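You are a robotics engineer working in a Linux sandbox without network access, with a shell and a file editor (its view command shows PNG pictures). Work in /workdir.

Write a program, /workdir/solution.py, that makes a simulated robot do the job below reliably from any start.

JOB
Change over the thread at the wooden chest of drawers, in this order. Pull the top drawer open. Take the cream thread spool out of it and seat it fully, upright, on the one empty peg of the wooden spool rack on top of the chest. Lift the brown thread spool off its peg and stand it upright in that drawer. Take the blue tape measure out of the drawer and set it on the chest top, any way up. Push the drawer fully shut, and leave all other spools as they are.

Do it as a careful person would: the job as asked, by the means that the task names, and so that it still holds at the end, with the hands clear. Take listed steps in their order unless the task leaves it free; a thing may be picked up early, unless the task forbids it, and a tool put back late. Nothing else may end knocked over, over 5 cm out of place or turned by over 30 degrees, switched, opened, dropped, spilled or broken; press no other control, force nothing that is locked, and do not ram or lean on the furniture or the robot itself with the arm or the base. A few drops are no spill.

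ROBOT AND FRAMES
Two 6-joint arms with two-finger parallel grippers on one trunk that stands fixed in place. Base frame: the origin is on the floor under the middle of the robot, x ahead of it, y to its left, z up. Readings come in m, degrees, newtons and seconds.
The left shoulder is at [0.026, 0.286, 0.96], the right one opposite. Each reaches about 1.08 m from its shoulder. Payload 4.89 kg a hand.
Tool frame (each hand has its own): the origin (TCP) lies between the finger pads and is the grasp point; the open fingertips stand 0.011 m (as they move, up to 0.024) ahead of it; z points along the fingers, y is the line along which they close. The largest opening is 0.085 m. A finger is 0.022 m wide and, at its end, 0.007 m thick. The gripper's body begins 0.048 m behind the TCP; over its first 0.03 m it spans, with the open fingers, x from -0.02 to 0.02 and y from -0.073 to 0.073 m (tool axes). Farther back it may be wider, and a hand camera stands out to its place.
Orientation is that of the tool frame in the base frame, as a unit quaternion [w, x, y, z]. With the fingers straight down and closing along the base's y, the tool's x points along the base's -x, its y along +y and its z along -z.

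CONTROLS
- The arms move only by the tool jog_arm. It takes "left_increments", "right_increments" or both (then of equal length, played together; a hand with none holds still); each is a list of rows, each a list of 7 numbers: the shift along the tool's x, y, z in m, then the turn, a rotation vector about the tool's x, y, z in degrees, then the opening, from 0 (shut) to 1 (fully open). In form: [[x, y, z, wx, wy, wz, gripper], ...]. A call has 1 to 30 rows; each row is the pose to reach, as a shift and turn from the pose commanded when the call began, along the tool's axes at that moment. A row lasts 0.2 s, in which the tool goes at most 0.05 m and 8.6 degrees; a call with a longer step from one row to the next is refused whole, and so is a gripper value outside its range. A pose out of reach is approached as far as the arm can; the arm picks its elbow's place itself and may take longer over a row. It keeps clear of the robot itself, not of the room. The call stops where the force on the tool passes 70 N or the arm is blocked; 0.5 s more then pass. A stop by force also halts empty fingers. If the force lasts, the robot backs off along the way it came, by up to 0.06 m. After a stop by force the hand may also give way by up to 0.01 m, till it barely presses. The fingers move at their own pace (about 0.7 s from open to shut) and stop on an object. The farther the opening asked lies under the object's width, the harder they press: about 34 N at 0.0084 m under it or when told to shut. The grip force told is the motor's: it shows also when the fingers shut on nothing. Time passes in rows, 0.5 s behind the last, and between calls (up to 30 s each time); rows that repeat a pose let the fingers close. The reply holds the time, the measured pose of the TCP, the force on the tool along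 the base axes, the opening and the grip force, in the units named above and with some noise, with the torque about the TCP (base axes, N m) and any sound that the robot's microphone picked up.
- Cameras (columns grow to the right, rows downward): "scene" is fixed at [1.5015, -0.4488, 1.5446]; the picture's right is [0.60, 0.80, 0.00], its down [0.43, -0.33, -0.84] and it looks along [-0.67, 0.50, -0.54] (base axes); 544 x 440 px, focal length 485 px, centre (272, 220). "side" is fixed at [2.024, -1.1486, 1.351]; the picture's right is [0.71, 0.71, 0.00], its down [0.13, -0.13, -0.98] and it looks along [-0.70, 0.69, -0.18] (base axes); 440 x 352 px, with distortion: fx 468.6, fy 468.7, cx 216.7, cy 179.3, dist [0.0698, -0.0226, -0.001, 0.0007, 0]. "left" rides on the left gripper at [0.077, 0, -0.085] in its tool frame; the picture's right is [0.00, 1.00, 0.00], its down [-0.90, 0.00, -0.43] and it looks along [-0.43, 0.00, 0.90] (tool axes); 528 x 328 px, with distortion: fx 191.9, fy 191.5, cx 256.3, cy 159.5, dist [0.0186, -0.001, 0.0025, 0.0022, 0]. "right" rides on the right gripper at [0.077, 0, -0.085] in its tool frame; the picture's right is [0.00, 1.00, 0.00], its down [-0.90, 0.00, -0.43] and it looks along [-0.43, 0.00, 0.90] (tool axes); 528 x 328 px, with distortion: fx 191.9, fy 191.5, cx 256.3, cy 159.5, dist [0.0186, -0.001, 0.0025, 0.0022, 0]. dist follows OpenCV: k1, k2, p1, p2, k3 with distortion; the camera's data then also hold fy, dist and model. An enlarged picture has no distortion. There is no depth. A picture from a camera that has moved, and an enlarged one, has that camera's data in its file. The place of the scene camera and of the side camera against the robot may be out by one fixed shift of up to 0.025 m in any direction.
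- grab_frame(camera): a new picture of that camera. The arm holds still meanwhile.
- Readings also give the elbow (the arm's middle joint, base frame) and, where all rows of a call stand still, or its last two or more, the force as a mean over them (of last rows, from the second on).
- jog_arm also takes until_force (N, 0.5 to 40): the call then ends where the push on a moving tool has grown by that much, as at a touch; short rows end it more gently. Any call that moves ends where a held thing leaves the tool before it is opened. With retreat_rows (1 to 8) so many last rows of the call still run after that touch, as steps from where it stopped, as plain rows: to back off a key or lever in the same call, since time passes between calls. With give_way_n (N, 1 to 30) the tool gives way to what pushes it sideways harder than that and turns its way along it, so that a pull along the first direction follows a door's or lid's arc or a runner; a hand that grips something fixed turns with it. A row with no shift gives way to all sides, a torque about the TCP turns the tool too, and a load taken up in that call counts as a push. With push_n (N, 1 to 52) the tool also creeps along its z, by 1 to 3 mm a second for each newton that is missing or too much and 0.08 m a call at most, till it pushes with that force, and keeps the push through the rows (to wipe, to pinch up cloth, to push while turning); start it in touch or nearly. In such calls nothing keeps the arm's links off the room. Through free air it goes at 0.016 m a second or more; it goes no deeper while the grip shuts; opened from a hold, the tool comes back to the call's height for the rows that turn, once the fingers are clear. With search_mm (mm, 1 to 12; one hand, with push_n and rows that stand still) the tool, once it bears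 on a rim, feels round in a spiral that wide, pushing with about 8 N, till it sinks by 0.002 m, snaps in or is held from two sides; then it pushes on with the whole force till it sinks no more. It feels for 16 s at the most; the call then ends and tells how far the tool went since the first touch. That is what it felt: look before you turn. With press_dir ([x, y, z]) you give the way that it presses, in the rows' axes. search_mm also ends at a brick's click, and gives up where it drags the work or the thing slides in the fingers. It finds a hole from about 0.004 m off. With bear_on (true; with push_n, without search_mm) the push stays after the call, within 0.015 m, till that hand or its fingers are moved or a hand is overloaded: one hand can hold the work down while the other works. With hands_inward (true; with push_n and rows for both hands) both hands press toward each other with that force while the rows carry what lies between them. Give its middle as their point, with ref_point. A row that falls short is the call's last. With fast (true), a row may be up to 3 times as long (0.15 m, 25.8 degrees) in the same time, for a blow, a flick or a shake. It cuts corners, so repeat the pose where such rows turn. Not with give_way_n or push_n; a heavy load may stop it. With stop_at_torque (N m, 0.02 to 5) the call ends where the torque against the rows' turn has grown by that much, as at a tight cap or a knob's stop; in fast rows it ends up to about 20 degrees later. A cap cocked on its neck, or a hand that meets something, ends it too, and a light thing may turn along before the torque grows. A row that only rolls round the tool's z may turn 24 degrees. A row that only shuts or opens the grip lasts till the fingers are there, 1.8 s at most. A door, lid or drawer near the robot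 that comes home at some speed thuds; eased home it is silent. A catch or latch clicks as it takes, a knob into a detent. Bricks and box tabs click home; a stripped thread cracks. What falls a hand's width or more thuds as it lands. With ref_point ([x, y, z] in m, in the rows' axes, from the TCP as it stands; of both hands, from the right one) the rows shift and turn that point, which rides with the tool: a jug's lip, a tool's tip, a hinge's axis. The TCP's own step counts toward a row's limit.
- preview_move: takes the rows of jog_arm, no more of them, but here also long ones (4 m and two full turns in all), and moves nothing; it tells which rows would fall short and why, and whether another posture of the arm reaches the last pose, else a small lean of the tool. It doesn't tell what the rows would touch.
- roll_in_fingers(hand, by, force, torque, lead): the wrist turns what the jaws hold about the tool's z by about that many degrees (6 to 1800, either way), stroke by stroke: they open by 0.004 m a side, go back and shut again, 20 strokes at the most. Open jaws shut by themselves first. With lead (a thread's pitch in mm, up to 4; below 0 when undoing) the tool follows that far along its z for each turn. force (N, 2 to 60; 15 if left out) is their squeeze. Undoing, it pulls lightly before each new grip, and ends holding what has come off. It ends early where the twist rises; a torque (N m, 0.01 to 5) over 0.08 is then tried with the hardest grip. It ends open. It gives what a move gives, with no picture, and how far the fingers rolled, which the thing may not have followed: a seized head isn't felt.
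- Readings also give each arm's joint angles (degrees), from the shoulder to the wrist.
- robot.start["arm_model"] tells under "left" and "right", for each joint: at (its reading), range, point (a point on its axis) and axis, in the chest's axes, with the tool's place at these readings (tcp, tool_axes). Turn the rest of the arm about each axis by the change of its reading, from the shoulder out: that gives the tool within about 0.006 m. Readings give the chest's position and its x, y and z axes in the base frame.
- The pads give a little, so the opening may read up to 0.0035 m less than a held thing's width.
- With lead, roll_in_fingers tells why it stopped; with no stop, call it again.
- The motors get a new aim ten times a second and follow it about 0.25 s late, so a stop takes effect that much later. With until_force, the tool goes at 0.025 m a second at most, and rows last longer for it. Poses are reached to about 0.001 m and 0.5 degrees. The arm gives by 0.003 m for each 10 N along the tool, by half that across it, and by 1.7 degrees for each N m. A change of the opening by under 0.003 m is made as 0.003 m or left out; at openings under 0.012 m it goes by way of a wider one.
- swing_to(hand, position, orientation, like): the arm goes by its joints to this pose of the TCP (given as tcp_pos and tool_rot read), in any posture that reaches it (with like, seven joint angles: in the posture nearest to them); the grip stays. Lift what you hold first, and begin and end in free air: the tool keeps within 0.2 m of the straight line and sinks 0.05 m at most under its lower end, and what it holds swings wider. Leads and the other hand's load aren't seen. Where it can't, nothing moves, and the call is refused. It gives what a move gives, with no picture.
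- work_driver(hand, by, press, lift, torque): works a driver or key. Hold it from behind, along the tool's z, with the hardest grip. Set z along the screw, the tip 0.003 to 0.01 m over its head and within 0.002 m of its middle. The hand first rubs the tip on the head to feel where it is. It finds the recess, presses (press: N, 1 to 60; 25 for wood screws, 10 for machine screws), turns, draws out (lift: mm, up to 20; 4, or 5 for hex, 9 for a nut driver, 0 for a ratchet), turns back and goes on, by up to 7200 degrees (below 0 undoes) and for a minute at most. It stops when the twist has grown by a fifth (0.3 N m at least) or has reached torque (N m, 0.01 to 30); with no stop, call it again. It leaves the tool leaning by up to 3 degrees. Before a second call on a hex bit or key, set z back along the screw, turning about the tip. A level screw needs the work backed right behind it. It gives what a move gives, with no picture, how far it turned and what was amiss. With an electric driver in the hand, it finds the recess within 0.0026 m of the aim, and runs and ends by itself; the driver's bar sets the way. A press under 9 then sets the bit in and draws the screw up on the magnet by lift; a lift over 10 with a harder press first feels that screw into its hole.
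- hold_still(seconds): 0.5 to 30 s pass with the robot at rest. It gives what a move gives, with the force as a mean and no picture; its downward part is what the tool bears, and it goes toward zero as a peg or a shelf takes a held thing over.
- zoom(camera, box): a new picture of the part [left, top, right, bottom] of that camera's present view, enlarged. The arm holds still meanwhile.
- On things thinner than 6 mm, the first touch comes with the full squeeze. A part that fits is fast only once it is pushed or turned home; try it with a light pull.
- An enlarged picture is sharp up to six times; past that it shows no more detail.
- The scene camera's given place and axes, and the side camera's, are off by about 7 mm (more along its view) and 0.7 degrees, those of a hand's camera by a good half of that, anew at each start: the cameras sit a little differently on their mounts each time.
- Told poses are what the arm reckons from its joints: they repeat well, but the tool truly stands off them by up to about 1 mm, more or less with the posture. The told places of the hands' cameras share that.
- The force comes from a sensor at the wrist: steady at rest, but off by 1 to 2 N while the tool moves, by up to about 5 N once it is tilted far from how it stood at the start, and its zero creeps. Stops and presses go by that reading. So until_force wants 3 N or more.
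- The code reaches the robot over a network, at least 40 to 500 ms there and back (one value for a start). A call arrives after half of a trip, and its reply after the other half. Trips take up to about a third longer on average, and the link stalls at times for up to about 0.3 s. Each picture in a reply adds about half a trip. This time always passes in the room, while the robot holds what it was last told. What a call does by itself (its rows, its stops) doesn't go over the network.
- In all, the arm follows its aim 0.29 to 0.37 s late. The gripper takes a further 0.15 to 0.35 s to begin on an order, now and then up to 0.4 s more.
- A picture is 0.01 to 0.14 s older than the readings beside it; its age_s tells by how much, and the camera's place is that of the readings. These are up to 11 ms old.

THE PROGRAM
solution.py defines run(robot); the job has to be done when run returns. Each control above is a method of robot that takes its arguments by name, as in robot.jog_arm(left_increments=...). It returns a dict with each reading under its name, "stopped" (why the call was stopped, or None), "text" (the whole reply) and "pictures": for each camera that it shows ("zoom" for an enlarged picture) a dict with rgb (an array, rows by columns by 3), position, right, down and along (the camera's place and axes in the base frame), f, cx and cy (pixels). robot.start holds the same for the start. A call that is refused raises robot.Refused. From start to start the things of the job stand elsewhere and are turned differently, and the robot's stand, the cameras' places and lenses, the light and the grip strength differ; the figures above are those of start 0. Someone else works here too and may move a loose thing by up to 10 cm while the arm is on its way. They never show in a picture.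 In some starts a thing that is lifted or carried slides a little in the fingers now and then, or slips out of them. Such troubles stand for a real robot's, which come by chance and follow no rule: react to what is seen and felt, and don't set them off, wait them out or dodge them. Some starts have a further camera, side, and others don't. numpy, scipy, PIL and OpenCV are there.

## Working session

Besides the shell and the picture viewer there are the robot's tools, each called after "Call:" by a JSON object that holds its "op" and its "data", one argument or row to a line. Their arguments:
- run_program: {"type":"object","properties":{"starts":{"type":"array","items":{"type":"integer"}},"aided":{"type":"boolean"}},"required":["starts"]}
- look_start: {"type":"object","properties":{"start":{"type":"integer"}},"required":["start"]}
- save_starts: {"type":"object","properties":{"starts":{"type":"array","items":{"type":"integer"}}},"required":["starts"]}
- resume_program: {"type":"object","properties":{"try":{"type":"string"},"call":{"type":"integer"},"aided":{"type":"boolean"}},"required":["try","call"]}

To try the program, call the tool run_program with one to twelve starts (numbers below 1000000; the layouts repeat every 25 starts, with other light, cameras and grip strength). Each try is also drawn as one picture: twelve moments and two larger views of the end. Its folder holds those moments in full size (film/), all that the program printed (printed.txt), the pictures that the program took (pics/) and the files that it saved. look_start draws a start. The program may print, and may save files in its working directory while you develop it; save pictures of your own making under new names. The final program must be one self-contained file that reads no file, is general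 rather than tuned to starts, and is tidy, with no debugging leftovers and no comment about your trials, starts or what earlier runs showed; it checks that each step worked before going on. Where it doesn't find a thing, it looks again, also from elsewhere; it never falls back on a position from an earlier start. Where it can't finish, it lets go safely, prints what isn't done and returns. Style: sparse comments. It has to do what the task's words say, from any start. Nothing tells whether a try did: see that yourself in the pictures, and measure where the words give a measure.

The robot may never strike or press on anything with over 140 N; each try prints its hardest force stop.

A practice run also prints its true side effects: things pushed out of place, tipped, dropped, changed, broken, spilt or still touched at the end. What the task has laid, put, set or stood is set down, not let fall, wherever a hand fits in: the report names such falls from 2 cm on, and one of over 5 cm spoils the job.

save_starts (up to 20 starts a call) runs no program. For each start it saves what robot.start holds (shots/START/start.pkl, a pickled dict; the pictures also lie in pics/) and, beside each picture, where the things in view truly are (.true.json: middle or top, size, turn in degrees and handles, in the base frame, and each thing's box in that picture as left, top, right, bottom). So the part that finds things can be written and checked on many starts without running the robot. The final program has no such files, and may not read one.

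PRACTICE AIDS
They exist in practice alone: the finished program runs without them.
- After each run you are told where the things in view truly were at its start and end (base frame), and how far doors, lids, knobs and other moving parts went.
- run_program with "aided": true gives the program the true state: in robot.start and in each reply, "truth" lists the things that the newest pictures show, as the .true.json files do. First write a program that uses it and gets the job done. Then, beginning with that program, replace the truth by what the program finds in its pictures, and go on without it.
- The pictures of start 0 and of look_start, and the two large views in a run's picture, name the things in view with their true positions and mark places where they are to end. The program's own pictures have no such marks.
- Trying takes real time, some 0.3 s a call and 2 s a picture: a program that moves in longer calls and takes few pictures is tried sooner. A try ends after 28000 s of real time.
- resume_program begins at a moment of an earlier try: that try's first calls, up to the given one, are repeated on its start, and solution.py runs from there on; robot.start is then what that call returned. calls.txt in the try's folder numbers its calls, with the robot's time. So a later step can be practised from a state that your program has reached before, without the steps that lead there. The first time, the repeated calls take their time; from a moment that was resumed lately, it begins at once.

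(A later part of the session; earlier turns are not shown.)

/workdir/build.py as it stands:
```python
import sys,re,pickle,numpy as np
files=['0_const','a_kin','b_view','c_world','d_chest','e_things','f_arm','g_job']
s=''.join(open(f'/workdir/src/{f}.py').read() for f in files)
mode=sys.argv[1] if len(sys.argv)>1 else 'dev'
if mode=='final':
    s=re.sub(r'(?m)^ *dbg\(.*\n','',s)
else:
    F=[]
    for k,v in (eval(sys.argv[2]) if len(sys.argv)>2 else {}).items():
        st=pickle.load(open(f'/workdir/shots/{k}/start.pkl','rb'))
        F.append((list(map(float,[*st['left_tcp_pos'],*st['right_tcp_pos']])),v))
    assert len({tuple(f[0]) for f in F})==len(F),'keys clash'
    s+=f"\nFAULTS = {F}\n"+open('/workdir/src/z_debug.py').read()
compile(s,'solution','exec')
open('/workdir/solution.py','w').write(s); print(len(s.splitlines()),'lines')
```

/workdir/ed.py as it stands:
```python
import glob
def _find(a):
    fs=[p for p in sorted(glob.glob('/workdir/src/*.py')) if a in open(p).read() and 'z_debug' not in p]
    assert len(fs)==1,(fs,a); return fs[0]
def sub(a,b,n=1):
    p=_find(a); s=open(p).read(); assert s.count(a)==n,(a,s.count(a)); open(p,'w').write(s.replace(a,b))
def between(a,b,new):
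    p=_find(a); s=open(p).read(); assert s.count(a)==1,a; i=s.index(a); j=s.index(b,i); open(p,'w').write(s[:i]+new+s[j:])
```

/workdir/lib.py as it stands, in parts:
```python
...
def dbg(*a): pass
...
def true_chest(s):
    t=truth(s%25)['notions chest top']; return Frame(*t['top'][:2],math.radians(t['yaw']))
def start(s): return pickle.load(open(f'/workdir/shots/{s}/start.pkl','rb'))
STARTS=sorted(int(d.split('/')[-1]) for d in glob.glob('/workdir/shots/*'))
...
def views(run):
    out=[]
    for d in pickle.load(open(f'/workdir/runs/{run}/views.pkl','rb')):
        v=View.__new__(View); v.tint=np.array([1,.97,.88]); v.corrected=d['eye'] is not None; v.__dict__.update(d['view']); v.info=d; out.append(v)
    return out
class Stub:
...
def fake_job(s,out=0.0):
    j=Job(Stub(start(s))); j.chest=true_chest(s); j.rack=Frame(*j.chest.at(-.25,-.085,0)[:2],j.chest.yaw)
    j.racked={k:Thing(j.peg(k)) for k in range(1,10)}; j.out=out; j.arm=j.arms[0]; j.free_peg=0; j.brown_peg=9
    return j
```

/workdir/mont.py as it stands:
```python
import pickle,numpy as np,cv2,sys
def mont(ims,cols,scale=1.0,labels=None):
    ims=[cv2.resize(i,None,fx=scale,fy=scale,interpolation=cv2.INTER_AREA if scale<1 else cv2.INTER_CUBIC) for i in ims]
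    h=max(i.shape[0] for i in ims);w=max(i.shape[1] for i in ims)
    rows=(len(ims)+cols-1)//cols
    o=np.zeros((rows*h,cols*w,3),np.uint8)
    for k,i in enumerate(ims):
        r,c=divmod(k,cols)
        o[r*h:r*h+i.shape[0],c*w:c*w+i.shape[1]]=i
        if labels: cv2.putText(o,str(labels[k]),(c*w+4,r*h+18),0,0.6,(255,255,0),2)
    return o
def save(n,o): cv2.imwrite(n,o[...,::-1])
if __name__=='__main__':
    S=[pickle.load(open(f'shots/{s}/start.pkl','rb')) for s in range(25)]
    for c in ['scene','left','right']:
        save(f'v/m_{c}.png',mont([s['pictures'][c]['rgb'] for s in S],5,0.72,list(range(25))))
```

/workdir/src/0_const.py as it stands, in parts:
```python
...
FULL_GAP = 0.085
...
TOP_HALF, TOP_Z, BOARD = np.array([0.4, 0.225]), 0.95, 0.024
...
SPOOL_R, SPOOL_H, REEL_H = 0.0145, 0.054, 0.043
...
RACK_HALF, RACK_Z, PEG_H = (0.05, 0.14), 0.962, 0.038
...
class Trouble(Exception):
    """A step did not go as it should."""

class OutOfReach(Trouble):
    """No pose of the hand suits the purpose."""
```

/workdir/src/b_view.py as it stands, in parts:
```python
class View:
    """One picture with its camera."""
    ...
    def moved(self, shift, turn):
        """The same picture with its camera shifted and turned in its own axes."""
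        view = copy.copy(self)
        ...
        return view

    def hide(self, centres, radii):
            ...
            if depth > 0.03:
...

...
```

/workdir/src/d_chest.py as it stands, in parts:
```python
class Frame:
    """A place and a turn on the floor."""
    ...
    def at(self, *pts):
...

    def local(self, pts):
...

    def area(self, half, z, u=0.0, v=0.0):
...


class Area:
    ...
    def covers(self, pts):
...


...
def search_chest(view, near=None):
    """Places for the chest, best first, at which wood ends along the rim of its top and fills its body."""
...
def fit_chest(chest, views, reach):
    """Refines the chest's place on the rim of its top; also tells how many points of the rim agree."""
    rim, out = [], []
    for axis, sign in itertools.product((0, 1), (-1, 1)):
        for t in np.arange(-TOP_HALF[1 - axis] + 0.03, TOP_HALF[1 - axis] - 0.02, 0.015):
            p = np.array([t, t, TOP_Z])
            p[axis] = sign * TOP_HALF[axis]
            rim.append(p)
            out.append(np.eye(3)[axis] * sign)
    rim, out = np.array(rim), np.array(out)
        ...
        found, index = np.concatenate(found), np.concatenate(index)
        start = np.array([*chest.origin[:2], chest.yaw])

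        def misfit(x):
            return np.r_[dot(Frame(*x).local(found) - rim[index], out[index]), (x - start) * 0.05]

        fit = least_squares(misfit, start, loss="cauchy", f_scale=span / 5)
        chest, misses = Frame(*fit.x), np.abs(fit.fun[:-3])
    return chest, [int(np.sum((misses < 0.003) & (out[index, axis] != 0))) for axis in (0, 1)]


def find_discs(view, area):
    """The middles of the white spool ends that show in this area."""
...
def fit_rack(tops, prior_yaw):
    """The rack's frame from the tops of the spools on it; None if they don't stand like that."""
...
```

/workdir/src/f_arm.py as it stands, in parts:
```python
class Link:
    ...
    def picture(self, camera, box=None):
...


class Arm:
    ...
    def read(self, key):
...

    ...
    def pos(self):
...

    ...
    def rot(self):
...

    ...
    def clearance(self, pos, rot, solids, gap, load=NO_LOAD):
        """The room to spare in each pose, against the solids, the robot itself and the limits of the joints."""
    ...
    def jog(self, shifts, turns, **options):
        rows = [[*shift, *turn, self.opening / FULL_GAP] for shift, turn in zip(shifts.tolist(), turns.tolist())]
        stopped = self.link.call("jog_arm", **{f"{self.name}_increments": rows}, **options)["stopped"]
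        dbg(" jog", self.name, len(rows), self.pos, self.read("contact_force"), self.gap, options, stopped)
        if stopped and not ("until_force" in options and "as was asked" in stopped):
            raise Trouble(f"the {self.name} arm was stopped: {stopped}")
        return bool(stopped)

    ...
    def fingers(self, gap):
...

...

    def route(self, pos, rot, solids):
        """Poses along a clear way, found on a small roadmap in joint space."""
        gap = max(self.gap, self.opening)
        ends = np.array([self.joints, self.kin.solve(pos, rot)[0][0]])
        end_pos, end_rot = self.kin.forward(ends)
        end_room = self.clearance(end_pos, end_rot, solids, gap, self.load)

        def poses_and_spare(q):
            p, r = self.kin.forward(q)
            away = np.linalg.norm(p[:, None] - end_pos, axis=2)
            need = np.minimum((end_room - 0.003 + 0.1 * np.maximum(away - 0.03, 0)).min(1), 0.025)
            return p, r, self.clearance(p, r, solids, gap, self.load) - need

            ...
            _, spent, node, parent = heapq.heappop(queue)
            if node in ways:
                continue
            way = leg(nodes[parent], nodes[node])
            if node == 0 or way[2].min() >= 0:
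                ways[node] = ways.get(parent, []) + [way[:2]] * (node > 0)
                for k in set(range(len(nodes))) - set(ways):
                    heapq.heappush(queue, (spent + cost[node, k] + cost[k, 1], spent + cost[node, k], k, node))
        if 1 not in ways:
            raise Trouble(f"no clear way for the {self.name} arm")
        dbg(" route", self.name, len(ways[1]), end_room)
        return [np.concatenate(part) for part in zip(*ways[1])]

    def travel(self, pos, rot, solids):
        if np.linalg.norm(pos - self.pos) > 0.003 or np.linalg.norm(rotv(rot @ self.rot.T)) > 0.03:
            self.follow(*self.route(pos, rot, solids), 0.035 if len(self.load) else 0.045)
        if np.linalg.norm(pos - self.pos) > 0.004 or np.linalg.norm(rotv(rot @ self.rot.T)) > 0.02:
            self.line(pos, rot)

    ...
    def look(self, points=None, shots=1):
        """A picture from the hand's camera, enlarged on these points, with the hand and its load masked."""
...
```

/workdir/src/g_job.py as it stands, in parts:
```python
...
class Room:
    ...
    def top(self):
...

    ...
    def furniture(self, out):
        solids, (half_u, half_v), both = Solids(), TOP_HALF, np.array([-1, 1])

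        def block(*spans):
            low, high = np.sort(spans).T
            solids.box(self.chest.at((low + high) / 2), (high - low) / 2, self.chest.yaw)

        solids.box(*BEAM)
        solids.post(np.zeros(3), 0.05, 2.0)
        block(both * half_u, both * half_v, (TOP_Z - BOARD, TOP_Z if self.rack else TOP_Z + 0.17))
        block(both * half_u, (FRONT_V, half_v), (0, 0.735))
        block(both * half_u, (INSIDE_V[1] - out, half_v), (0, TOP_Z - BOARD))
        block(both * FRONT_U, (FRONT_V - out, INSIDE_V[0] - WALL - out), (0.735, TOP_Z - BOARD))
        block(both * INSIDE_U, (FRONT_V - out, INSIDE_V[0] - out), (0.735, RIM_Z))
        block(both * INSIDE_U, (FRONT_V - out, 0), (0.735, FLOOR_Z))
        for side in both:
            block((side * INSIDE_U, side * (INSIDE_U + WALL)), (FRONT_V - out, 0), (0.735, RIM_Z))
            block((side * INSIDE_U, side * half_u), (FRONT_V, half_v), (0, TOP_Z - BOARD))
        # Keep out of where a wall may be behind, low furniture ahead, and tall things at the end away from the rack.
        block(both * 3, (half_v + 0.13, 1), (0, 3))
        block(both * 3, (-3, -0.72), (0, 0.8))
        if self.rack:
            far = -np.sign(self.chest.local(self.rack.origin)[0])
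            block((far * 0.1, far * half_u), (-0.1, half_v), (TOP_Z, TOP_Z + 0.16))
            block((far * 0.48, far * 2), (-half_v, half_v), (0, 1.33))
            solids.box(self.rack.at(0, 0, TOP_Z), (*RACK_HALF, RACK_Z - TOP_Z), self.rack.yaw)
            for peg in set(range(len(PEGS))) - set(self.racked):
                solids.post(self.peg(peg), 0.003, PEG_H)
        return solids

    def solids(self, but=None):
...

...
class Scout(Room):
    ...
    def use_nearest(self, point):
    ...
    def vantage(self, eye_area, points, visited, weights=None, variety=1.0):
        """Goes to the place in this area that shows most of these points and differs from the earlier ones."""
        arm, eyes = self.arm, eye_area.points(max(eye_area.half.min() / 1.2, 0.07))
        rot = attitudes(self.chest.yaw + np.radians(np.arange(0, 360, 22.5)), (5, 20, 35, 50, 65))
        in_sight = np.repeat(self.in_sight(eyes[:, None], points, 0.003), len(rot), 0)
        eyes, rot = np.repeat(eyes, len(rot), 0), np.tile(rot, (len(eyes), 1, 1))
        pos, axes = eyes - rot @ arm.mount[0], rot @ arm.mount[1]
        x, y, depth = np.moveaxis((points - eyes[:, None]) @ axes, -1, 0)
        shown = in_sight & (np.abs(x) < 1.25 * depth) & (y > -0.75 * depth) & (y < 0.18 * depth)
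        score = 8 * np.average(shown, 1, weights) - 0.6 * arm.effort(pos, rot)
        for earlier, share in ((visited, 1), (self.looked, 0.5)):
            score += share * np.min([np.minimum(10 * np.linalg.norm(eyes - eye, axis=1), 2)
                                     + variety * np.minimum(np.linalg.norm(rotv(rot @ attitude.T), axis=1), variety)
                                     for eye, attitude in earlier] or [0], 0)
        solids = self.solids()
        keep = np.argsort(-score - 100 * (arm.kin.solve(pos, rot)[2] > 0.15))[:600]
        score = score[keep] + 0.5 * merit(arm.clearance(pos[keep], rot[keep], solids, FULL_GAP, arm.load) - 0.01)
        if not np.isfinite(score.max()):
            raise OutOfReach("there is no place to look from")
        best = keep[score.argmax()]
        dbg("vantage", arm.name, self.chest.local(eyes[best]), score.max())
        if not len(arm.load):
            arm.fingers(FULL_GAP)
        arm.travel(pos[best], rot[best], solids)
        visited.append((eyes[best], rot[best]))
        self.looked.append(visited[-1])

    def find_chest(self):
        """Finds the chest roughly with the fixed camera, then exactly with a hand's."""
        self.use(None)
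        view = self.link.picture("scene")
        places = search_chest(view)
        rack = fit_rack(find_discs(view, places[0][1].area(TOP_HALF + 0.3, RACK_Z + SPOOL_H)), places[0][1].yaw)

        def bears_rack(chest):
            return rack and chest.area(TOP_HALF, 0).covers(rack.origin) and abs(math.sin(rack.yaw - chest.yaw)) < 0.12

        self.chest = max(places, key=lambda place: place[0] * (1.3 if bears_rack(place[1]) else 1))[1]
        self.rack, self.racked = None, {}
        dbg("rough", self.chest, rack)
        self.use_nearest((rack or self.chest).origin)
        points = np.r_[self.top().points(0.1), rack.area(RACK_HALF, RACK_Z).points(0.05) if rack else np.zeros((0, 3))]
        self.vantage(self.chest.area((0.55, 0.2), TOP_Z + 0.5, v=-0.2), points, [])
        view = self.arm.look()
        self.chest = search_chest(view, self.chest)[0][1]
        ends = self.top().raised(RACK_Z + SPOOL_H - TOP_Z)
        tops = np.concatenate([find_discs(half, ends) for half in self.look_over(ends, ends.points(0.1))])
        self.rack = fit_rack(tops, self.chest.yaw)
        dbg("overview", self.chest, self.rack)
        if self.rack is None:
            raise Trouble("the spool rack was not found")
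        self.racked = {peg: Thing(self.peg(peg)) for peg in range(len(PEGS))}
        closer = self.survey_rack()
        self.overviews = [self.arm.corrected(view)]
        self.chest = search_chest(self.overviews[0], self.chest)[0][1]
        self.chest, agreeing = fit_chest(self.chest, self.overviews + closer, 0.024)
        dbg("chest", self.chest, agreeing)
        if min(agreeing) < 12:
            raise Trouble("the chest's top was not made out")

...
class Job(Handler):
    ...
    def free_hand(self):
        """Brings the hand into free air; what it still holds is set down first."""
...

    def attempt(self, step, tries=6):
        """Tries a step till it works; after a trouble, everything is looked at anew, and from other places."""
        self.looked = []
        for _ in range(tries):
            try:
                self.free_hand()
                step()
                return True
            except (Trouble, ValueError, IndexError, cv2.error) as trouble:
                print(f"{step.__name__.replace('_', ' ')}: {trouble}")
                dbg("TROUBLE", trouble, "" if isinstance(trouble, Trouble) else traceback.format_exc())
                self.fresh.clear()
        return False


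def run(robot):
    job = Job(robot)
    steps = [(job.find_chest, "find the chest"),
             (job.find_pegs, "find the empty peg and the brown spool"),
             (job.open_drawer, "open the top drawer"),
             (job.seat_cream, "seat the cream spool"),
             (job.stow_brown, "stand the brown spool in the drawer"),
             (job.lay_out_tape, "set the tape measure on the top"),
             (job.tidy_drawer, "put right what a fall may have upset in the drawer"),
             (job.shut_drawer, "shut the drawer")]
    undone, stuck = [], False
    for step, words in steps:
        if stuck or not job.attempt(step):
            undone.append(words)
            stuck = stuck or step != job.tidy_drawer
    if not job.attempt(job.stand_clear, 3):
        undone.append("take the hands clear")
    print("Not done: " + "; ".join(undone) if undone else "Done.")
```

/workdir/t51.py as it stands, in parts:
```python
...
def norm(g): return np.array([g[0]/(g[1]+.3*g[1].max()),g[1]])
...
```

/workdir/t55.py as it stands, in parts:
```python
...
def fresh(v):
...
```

```bash
cd /workdir; grep -h TROUBLE runs/025*/log.txt | cut -d']' -f2 | cut -c1-80 | sort | uniq -c; cat /tmp/a0 /tmp/a1 | tr -d '[]' | awk '{print ($4<0?-$4:$4), ($5<0?-$5:$5), ($6<0?-$6:$6)}' | awk '{if($1>a)a=$1; if($2>b)b=$2; if($3>c)c=$3} END{print a,b,c}'
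cat > e9.py <<'E'
from ed import *
sub('''    """Refines the chest's place on the rim of its top; also tells how many points of the rim agree."""''',
    '''    """Refines the chest's place on the rim of its top; also tells what share of its ends and long sides agrees."""''')
sub('''    return chest, [int(np.sum((misses < 0.003) & (out[index, axis] != 0))) for axis in (0, 1)]
''','''    agrees = np.isin(np.arange(len(rim)), index[misses < 0.003])
    return chest, [agrees[out[:, axis] != 0].mean() for axis in (0, 1)]
''')
E
python3 e9.py; cat > t68.py <<'E'
from lib import *
import re
for d in sorted(glob.glob('runs/02[345]_*')):
    L=open(d+'/log.txt').read().splitlines()
    ci=[i for i,l in enumerate(L) if '] chest F' in l]
    if not ci: continue
    oi=max(i for i,l in enumerate(L[:ci[0]]) if '] overview' in l)
    vs=lambda ls:[int(l.split(' view ')[1].split()[0]) for l in ls if ' view ' in l]
    V=views(d[5:]); ov=vs(L[:oi])[-3]; closer=vs(L[oi:ci[0]])[::2]
    eye=next(v.info['eye'] for v in V if v.info['eye'] is not None and v.info['arm']==V[ov].info['arm']) if any(v.info['eye'] is not None for v in V) else np.array([-0.0011,-0.0066,0.0025,0.0033,-0.0028,-0.0047])
    use=[V[k] if V[k].corrected else V[k].moved(eye[:3],eye[3:]) for k in [ov]+closer]
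    x,y,a=map(float,re.search(r'F\((.*?)\)',L[ci[0]]).group(1).split(','))
    c,ag=fit_chest(Frame(x,y,math.radians(a)),use,0.024)
    wrong=[]
    T=true_chest(int(d.split('start')[1]))
    for du,dv,da in ((-.175,-.175,90),(-.175,.175,90),(0.06,0,0),(0,0.06,0),(0,-0.06,0),(-0.06,0,0)):
        c2,ag2=fit_chest(Frame(*T.at(du,dv,0)[:2],T.yaw+math.radians(da)),use,0.024)
        if np.linalg.norm(c2.origin-T.origin)>0.01: wrong.append(np.round(ag2,2))
    print(d,np.round(ag,2),T.local(c.origin)[:2],*wrong,flush=True)
E
python3 t68.py
```

```text
     17  TROUBLE no clear way for the left arm 
      2  TROUBLE the right arm was stopped: stopped in row 3 (right hand): the arm was b
      1  TROUBLE the right arm was stopped: stopped in row 4 (right hand): the arm was b
      2  TROUBLE the right arm was stopped: stopped in row 4 (right hand): the force on 
      1  TROUBLE the right arm was stopped: stopped in row 9 (right hand): the force on 
      1  TROUBLE there is no place to look from 
0.0581 0.0801 2.5
runs/023_start100 [0.44 0.82] [ 0.0012 -0.0019] [0.52 0.29] [0.5  0.26] [0.04 0.82] [0.35 0.2 ] [0.48 0.19] [0.19 0.84]
runs/023_start101 [1.   0.92] [ 0.0017 -0.001 ] [0.5  0.32] [0.5  0.32] [0.31 0.81] [0.83 0.13] [1.   0.37] [0.02 0.93]
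runs/023_start102 [0.98 0.95] [ 0.0006 -0.0006] [0.52 0.31] [0.48 0.28] [0.39 0.84] [0.94 0.08] [0.87 0.25] [0.11 0.93]
runs/023_start103 [1.   0.96] [ 0.0007 -0.0008] [0.54 0.3 ] [0.5 0.3] [0.37 0.84] [0.94 0.09] [0.93 0.21] [0.07 0.95]
runs/023_start104 [1.   0.95] [ 0.0012 -0.0006] [0.52 0.33] [0.48 0.29] [0.09 0.93] [0.85 0.11] [0.96 0.3 ] [0.06 0.96]
runs/023_start105 [0.85 0.77] [-0.0005  0.0004] [0.5  0.33] [0.33 0.31] [0.04 0.73] [0.7  0.19] [0.78 0.04] [0.19 0.76]
runs/023_start106 [0.98 0.97] [ 0.0013 -0.0009] [0.52 0.31] [0.46 0.29] [0.26 0.9 ] [0.85 0.12] [0.94 0.33] [0.06 0.97]
runs/023_start107 [0.89 0.95] [ 0.0023 -0.0016] [0.5 0.3] [0.46 0.28] [0.35 0.89] [0.7  0.09] [0.81 0.3 ] [0.06 0.87]
runs/023_start108 [0.8  0.89] [-0.0005 -0.0024] [0.5  0.32] [0.48 0.33] [0.06 0.87] [0.61 0.13] [0.8  0.15] [0.2 0.9]
runs/023_start109 [0.94 0.94] [ 0.0019 -0.0011] [0.52 0.37] [0.5  0.31] [0.35 0.9 ] [0.85 0.08] [0.81 0.2 ] [0.09 0.92]
runs/023_start110 [0.98 0.97] [ 0.0016 -0.0006] [0.5  0.34] [0.48 0.29] [0.31 0.91] [0.83 0.12] [0.94 0.27] [0.04 0.98]
runs/023_start111 [0.78 0.88] [-0.0003  0.0002] [0.5 0.3] [0.48 0.32] [0.15 0.82] [0.63 0.33] [0.81 0.16] [0.13 0.89]
runs/024_start25 [0.78 0.9 ] [ 0.0008 -0.0015] [0.5  0.33] [0.5 0.3] [0.06 0.9 ] [0.67 0.17] [0.63 0.27] [0.22 0.88]
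runs/024_start26 [0.98 0.9 ] [ 0.003  -0.0002] [0.56 0.35] [0.48 0.29] [0.31 0.9 ] [0.85 0.11] [0.93 0.23] [0.02 0.91]
runs/024_start30 [0.5  0.87] [-0.0002 -0.0003] [0.52 0.31] [0.48 0.32] [0.06 0.8 ] [0.46 0.15] [0.48 0.15] [0.3  0.87]
runs/024_start31 [0.98 0.97] [ 0.001 -0.   ] [0.52 0.28] [0.46 0.29] [0.35 0.89] [0.98 0.07] [0.96 0.21] [0.06 0.95]
runs/025_start112 [1.   0.93] [ 0.0016 -0.0009] [0.54 0.36] [0.48 0.28] [0.31 0.86] [0.85 0.12] [0.94 0.29] [0.06 0.95]
runs/025_start113 [0.59 0.79] [-0.0001 -0.001 ] [0.5 0.3] [0.37 0.31] [0.06 0.76] [0.46 0.15] [0.56 0.04] [0.22 0.79]
runs/025_start114 [0.28 0.19] [0.0002 0.0144] [0.5 0.3] [0.48 0.29] [0.26 0.9 ] [0.83 0.16] [0.94 0.24] [0.04 0.88]
runs/025_start115 [0.96 0.84] [ 0.0024 -0.0003] [0.54 0.32] [0.5  0.29] [0.39 0.75] [0.94 0.06] [0.85 0.2 ] [0.09 0.8 ]
runs/025_start116 [0.98 0.95] [ 0.001  -0.0007] [0.54 0.32] [0.5 0.3] [0.09 0.86] [0.93 0.08] [0.85 0.16] [0.09 0.93]
runs/025_start117 [0.98 1.  ] [ 0.0011 -0.0003] [0.5 0.3] [0.48 0.3 ] [0.37 0.89] [0.94 0.06] [0.93 0.24] [0.04 0.98]
runs/025_start119 [0.44 0.84] [-0.0008 -0.0014] [0.5  0.26] [0.48 0.3 ] [0.06 0.81] [0.3  0.13] [0.44 0.18] [0.2 0.8]
runs/025_start120 [1.   0.91] [ 0.001  -0.0017] [0.5 0.3] [0.46 0.29] [0.28 0.86] [0.85 0.13] [0.87 0.17] [0.06 0.93]
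runs/025_start121 [0.41 0.91] [-0.001   0.0002] [0.52 0.3 ] [0.48 0.23] [0.09 0.91] [0.31 0.17] [0.44 0.2 ] [0.02 0.92]
runs/025_start122 [0.94 0.96] [0.0014 0.0004] [0.56 0.3 ] [0.48 0.3 ] [0.31 0.86] [0.83 0.16] [0.93 0.28] [0.06 0.96]
```

```bash
cd /workdir; cat > e10.py <<'E'
from ed import *
sub('''class OutOfReach(Trouble):
    """No pose of the hand suits the purpose."""
''','''class OutOfReach(Trouble):
    """No pose of the hand suits the purpose."""


class Bump(Trouble):
    """The arm ran into something."""
''')
sub('''            raise Trouble(f"the {self.name} arm was stopped: {stopped}")
''','''            kind = Bump if "blocked" in stopped or "passed its limit" in stopped else Trouble
            raise kind(f"the {self.name} arm was stopped: {stopped}")
''')
sub('''    def route(self, pos, rot, solids):
        """Poses along a clear way, found on a small roadmap in joint space."""''','''    def route(self, pos, rot, solids, berth):
        """Poses along a way that gives things this berth, found on a small roadmap in joint space; or None."""''')
sub('''np.maximum(away - 0.03, 0)).min(1), 0.025)''','''np.maximum(away - 0.03, 0)).min(1), berth)''')
sub('''        if 1 not in ways:
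            raise Trouble(f"no clear way for the {self.name} arm")
        dbg(" route", self.name, len(ways[1]), end_room)
        return [np.concatenate(part) for part in zip(*ways[1])]
''','''        dbg(" route" if 1 in ways else "NO ROUTE", self.name, len(ways.get(1, [])), end_room, berth)
        return [np.concatenate(part) for part in zip(*ways[1])] if 1 in ways else None
''')
sub('''            self.follow(*self.route(pos, rot, solids), 0.035 if len(self.load) else 0.045)
''','''            way = self.route(pos, rot, solids, 0.025) or self.route(pos, rot, solids, 0.005)
            if way is None:
                raise Trouble(f"no clear way for the {self.name} arm")
            self.follow(*way, 0.035 if len(self.load) else 0.045)
''')
sub('''        if not len(arm.load):
            arm.fingers(FULL_GAP)
        arm.travel(pos[best], rot[best], solids)
        visited.append((eyes[best], rot[best]))
        self.looked.append(visited[-1])
''','''        visited.append((eyes[best], rot[best]))
        self.looked.append(visited[-1])
        if not len(arm.load):
            arm.fingers(FULL_GAP)
        arm.travel(pos[best], rot[best], solids)
''')
between('''    def find_chest(self):''','''        self.rack, self.racked = None, {}''','''    def glimpse_chest(self):
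        """The chest and its rack, to within a few centimetres, from the fixed camera."""
        view = self.link.picture("scene")
        for arm in self.arms:
            view.hide(arm.parked[0], arm.parked[1] + 0.015)
        places = search_chest(view)
        rack = fit_rack(find_discs(view, places[0][1].area(TOP_HALF + 0.3, RACK_Z + SPOOL_H)), places[0][1].yaw)

        def bears_rack(chest):
            return rack and chest.area(TOP_HALF, 0).covers(rack.origin) and abs(math.sin(rack.yaw - chest.yaw)) < 0.05

        return max(places, key=lambda place: place[0] * (3 if bears_rack(place[1]) else 1))[1], rack

    def find_chest(self):
        """Finds the chest roughly with the fixed camera, then exactly with a hand's."""
        self.use(None)
        self.chest, rack = self.glimpse_chest()
''')
sub('''        self.chest, agreeing = fit_chest(self.chest, self.overviews + closer, 0.024)
        dbg("chest", self.chest, agreeing)
        if min(agreeing) < 12:
''','''        self.chest, (ends_agree, sides_agree) = fit_chest(self.chest, self.overviews + closer, 0.024)
        dbg("chest", self.chest, ends_agree, sides_agree)
        if ends_agree < 0.25 or sides_agree < 0.55:
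''')
between('''    def attempt(self, step, tries=6):''','''def run(robot):''','''    def attempt(self, step, tries=6):
        """Tries a step till it works, looking at everything anew after a trouble; a second bump ends it."""
        self.looked, bumps = [], 0
        while tries and bumps < 2:
            try:
                self.free_hand()
                step()
                return True
            except (Trouble, ValueError, IndexError, cv2.error) as trouble:
                print(f"{step.__name__.replace('_', ' ')}: {trouble}")
                dbg("TROUBLE", trouble, "" if isinstance(trouble, Trouble) else traceback.format_exc())
                tries, bumps = tries - 1, bumps + isinstance(trouble, Bump)
                self.fresh.clear()
        return False


''')
E
python3 e10.py && python3 build.py dev; cat > t69.py <<'E'
from lib import *
import sys
# first stage offline: rough estimate, first vantage, clearance of the route against the true room
for s in [x for x in STARTS if x%2==int(sys.argv[1])]:
    st=start(s); j=Job(Stub(st)); T=fake_job(s)
    j.link.picture=lambda cam,box=None: View(st['pictures'][cam])
    class Stop(Exception): pass
    def mk(arm):
        def follow(p,r,step,**k):
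            true=T.solids()
            room=arm.clearance(p,r,true,FULL_GAP)
            ch=T.chest.local(p[-1]+r[-1]@arm.mount[0])
            print(s,s%25,arm.name,'eye',ch.round(2),'min true room',room.min().round(3),'at',room.argmin(),len(room),'start',room[0].round(3),flush=True); raise Stop
        arm.follow=follow
    for a in j.arms: mk(a)
    try: j.find_chest()
    except Stop: pass
    except Trouble as t: print(s,'TROUBLE',t)
E
(OMP_NUM_THREADS=1 python3 t69.py 0 > /tmp/a0 & OMP_NUM_THREADS=1 python3 t69.py 1 > /tmp/a1; wait); grep TROU /tmp/a0 /tmp/a1; cat /tmp/a0 /tmp/a1 | awk '{for(i=1;i<=NF;i++) if($i=="room") print $(i+1), $0}' | sort -n | head -24; cat /tmp/a0 /tmp/a1 | wc -l
```

```text
1891 lines
-0.023 99 24 right eye [ 0.55 -0.05  1.45] min true room -0.023 at 118 141 start 0.049
-0.021 49 24 right eye [0.53 0.   1.45] min true room -0.021 at 126 153 start 0.048
-0.012 1024 24 right eye [0.56 0.03 1.45] min true room -0.012 at 212 221 start 0.042
-0.01 74 24 right eye [ 0.54 -0.02  1.45] min true room -0.01 at 174 177 start 0.048
-0.008 24 24 right eye [ 0.5  -0.01  1.45] min true room -0.008 at 128 133 start 0.048
0.043 1018 18 left eye [-0.57 -0.06  1.45] min true room 0.043 at 121 122 start 0.048
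0.048 1001 1 left eye [ 0.02 -0.39  1.45] min true room 0.048 at 0 79 start 0.048
0.048 1002 2 left eye [ 0.   -0.42  1.45] min true room 0.048 at 0 74 start 0.048
0.048 1003 3 left eye [-0.02 -0.39  1.45] min true room 0.048 at 0 73 start 0.048
0.048 1004 4 left eye [ 0.   -0.41  1.45] min true room 0.048 at 0 74 start 0.048
0.048 1006 6 left eye [-0.   -0.39  1.45] min true room 0.048 at 0 87 start 0.048
0.048 1007 7 left eye [-0.17 -0.44  1.45] min true room 0.048 at 0 69 start 0.048
0.048 101 1 left eye [-0.02 -0.39  1.45] min true room 0.048 at 0 78 start 0.048
0.048 1012 12 left eye [-0.03 -0.39  1.45] min true room 0.048 at 0 74 start 0.048
0.048 1015 15 left eye [-0.02 -0.38  1.45] min true room 0.048 at 0 72 start 0.048
0.048 1016 16 left eye [-0.16 -0.4   1.45] min true room 0.048 at 0 74 start 0.048
0.048 1017 17 left eye [-0.01 -0.4   1.45] min true room 0.048 at 0 68 start 0.048
0.048 102 2 left eye [-0.03 -0.39  1.45] min true room 0.048 at 0 73 start 0.048
0.048 1020 20 left eye [-0.17 -0.37  1.45] min true room 0.048 at 0 78 start 0.048
0.048 1023 23 left eye [-0.49  0.    1.45] min true room 0.048 at 0 129 start 0.048
0.048 1026 1 left eye [-0.03 -0.38  1.45] min true room 0.048 at 0 78 start 0.048
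0.048 1028 3 left eye [-0.17 -0.39  1.45] min true room 0.048 at 0 80 start 0.048
0.048 1029 4 left eye [-0.   -0.41  1.45] min true room 0.048 at 0 75 start 0.048
0.048 103 3 left eye [-0.02 -0.4   1.45] min true room 0.048 at 0 71 start 0.048
105
```

```bash
cd /workdir; cat /tmp/a0 /tmp/a1 | awk '{print $1}' | sort -n > /tmp/got; ls shots | sort -n | diff - /tmp/got; cat > e11.py <<'E'
from ed import *
sub('TOP_Z if self.rack else TOP_Z + 0.17','TOP_Z if self.racked else TOP_Z + 0.17')
between('''        self.chest, rack = self.glimpse_chest()''','''        view = self.arm.look()
        self.chest = search''','''        self.chest, self.rack, self.racked = *self.glimpse_chest(), {}
        dbg("rough", self.chest, self.rack)
        self.use_nearest((self.rack or self.chest).origin)
        points = self.top().points(0.1)
        if self.rack:
            points = np.r_[points, self.rack.area(RACK_HALF, RACK_Z).points(0.05)]
        self.vantage(self.chest.area((0.55, 0.2), TOP_Z + 0.5, v=-0.2), points, [])
''')
E
python3 e11.py; sed -n '/def glimpse_chest/,/def find_pegs/p' src/g_job.py
```

```text
    def glimpse_chest(self):
        """The chest and its rack, to within a few centimetres, from the fixed camera."""
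        view = self.link.picture("scene")
        for arm in self.arms:
            view.hide(arm.parked[0], arm.parked[1] + 0.015)
        places = search_chest(view)
        rack = fit_rack(find_discs(view, places[0][1].area(TOP_HALF + 0.3, RACK_Z + SPOOL_H)), places[0][1].yaw)

        def bears_rack(chest):
            return rack and chest.area(TOP_HALF, 0).covers(rack.origin) and abs(math.sin(rack.yaw - chest.yaw)) < 0.05

        return max(places, key=lambda place: place[0] * (3 if bears_rack(place[1]) else 1))[1], rack

    def find_chest(self):
        """Finds the chest roughly with the fixed camera, then exactly with a hand's."""
        self.use(None)
        self.chest, self.rack, self.racked = *self.glimpse_chest(), {}
        dbg("rough", self.chest, self.rack)
        self.use_nearest((self.rack or self.chest).origin)
        points = self.top().points(0.1)
        if self.rack:
            points = np.r_[points, self.rack.area(RACK_HALF, RACK_Z).points(0.05)]
        self.vantage(self.chest.area((0.55, 0.2), TOP_Z + 0.5, v=-0.2), points, [])
        view = self.arm.look()
        self.chest = search_chest(view, self.chest)[0][1]
        ends = self.top().raised(RACK_Z + SPOOL_H - TOP_Z)
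        tops = np.concatenate([find_discs(half, ends) for half in self.look_over(ends, ends.points(0.1))])
        self.rack = fit_rack(tops, self.chest.yaw)
        dbg("overview", self.chest, self.rack)
        if self.rack is None:
            raise Trouble("the spool rack was not found")
        self.racked = {peg: Thing(self.peg(peg)) for peg in range(len(PEGS))}
        closer = self.survey_rack()
        self.overviews = [self.arm.corrected(view)]
        self.chest = search_chest(self.overviews[0], self.chest)[0][1]
        self.chest, (ends_agree, sides_agree) = fit_chest(self.chest, self.overviews + closer, 0.024)
        dbg("chest", self.chest, ends_agree, sides_agree)
        if ends_agree < 0.25 or sides_agree < 0.55:
            raise Trouble("the chest's top was not made out")

    def find_pegs(self):
```

```bash
cd /workdir; python3 build.py dev
```

```text
1892 lines
```

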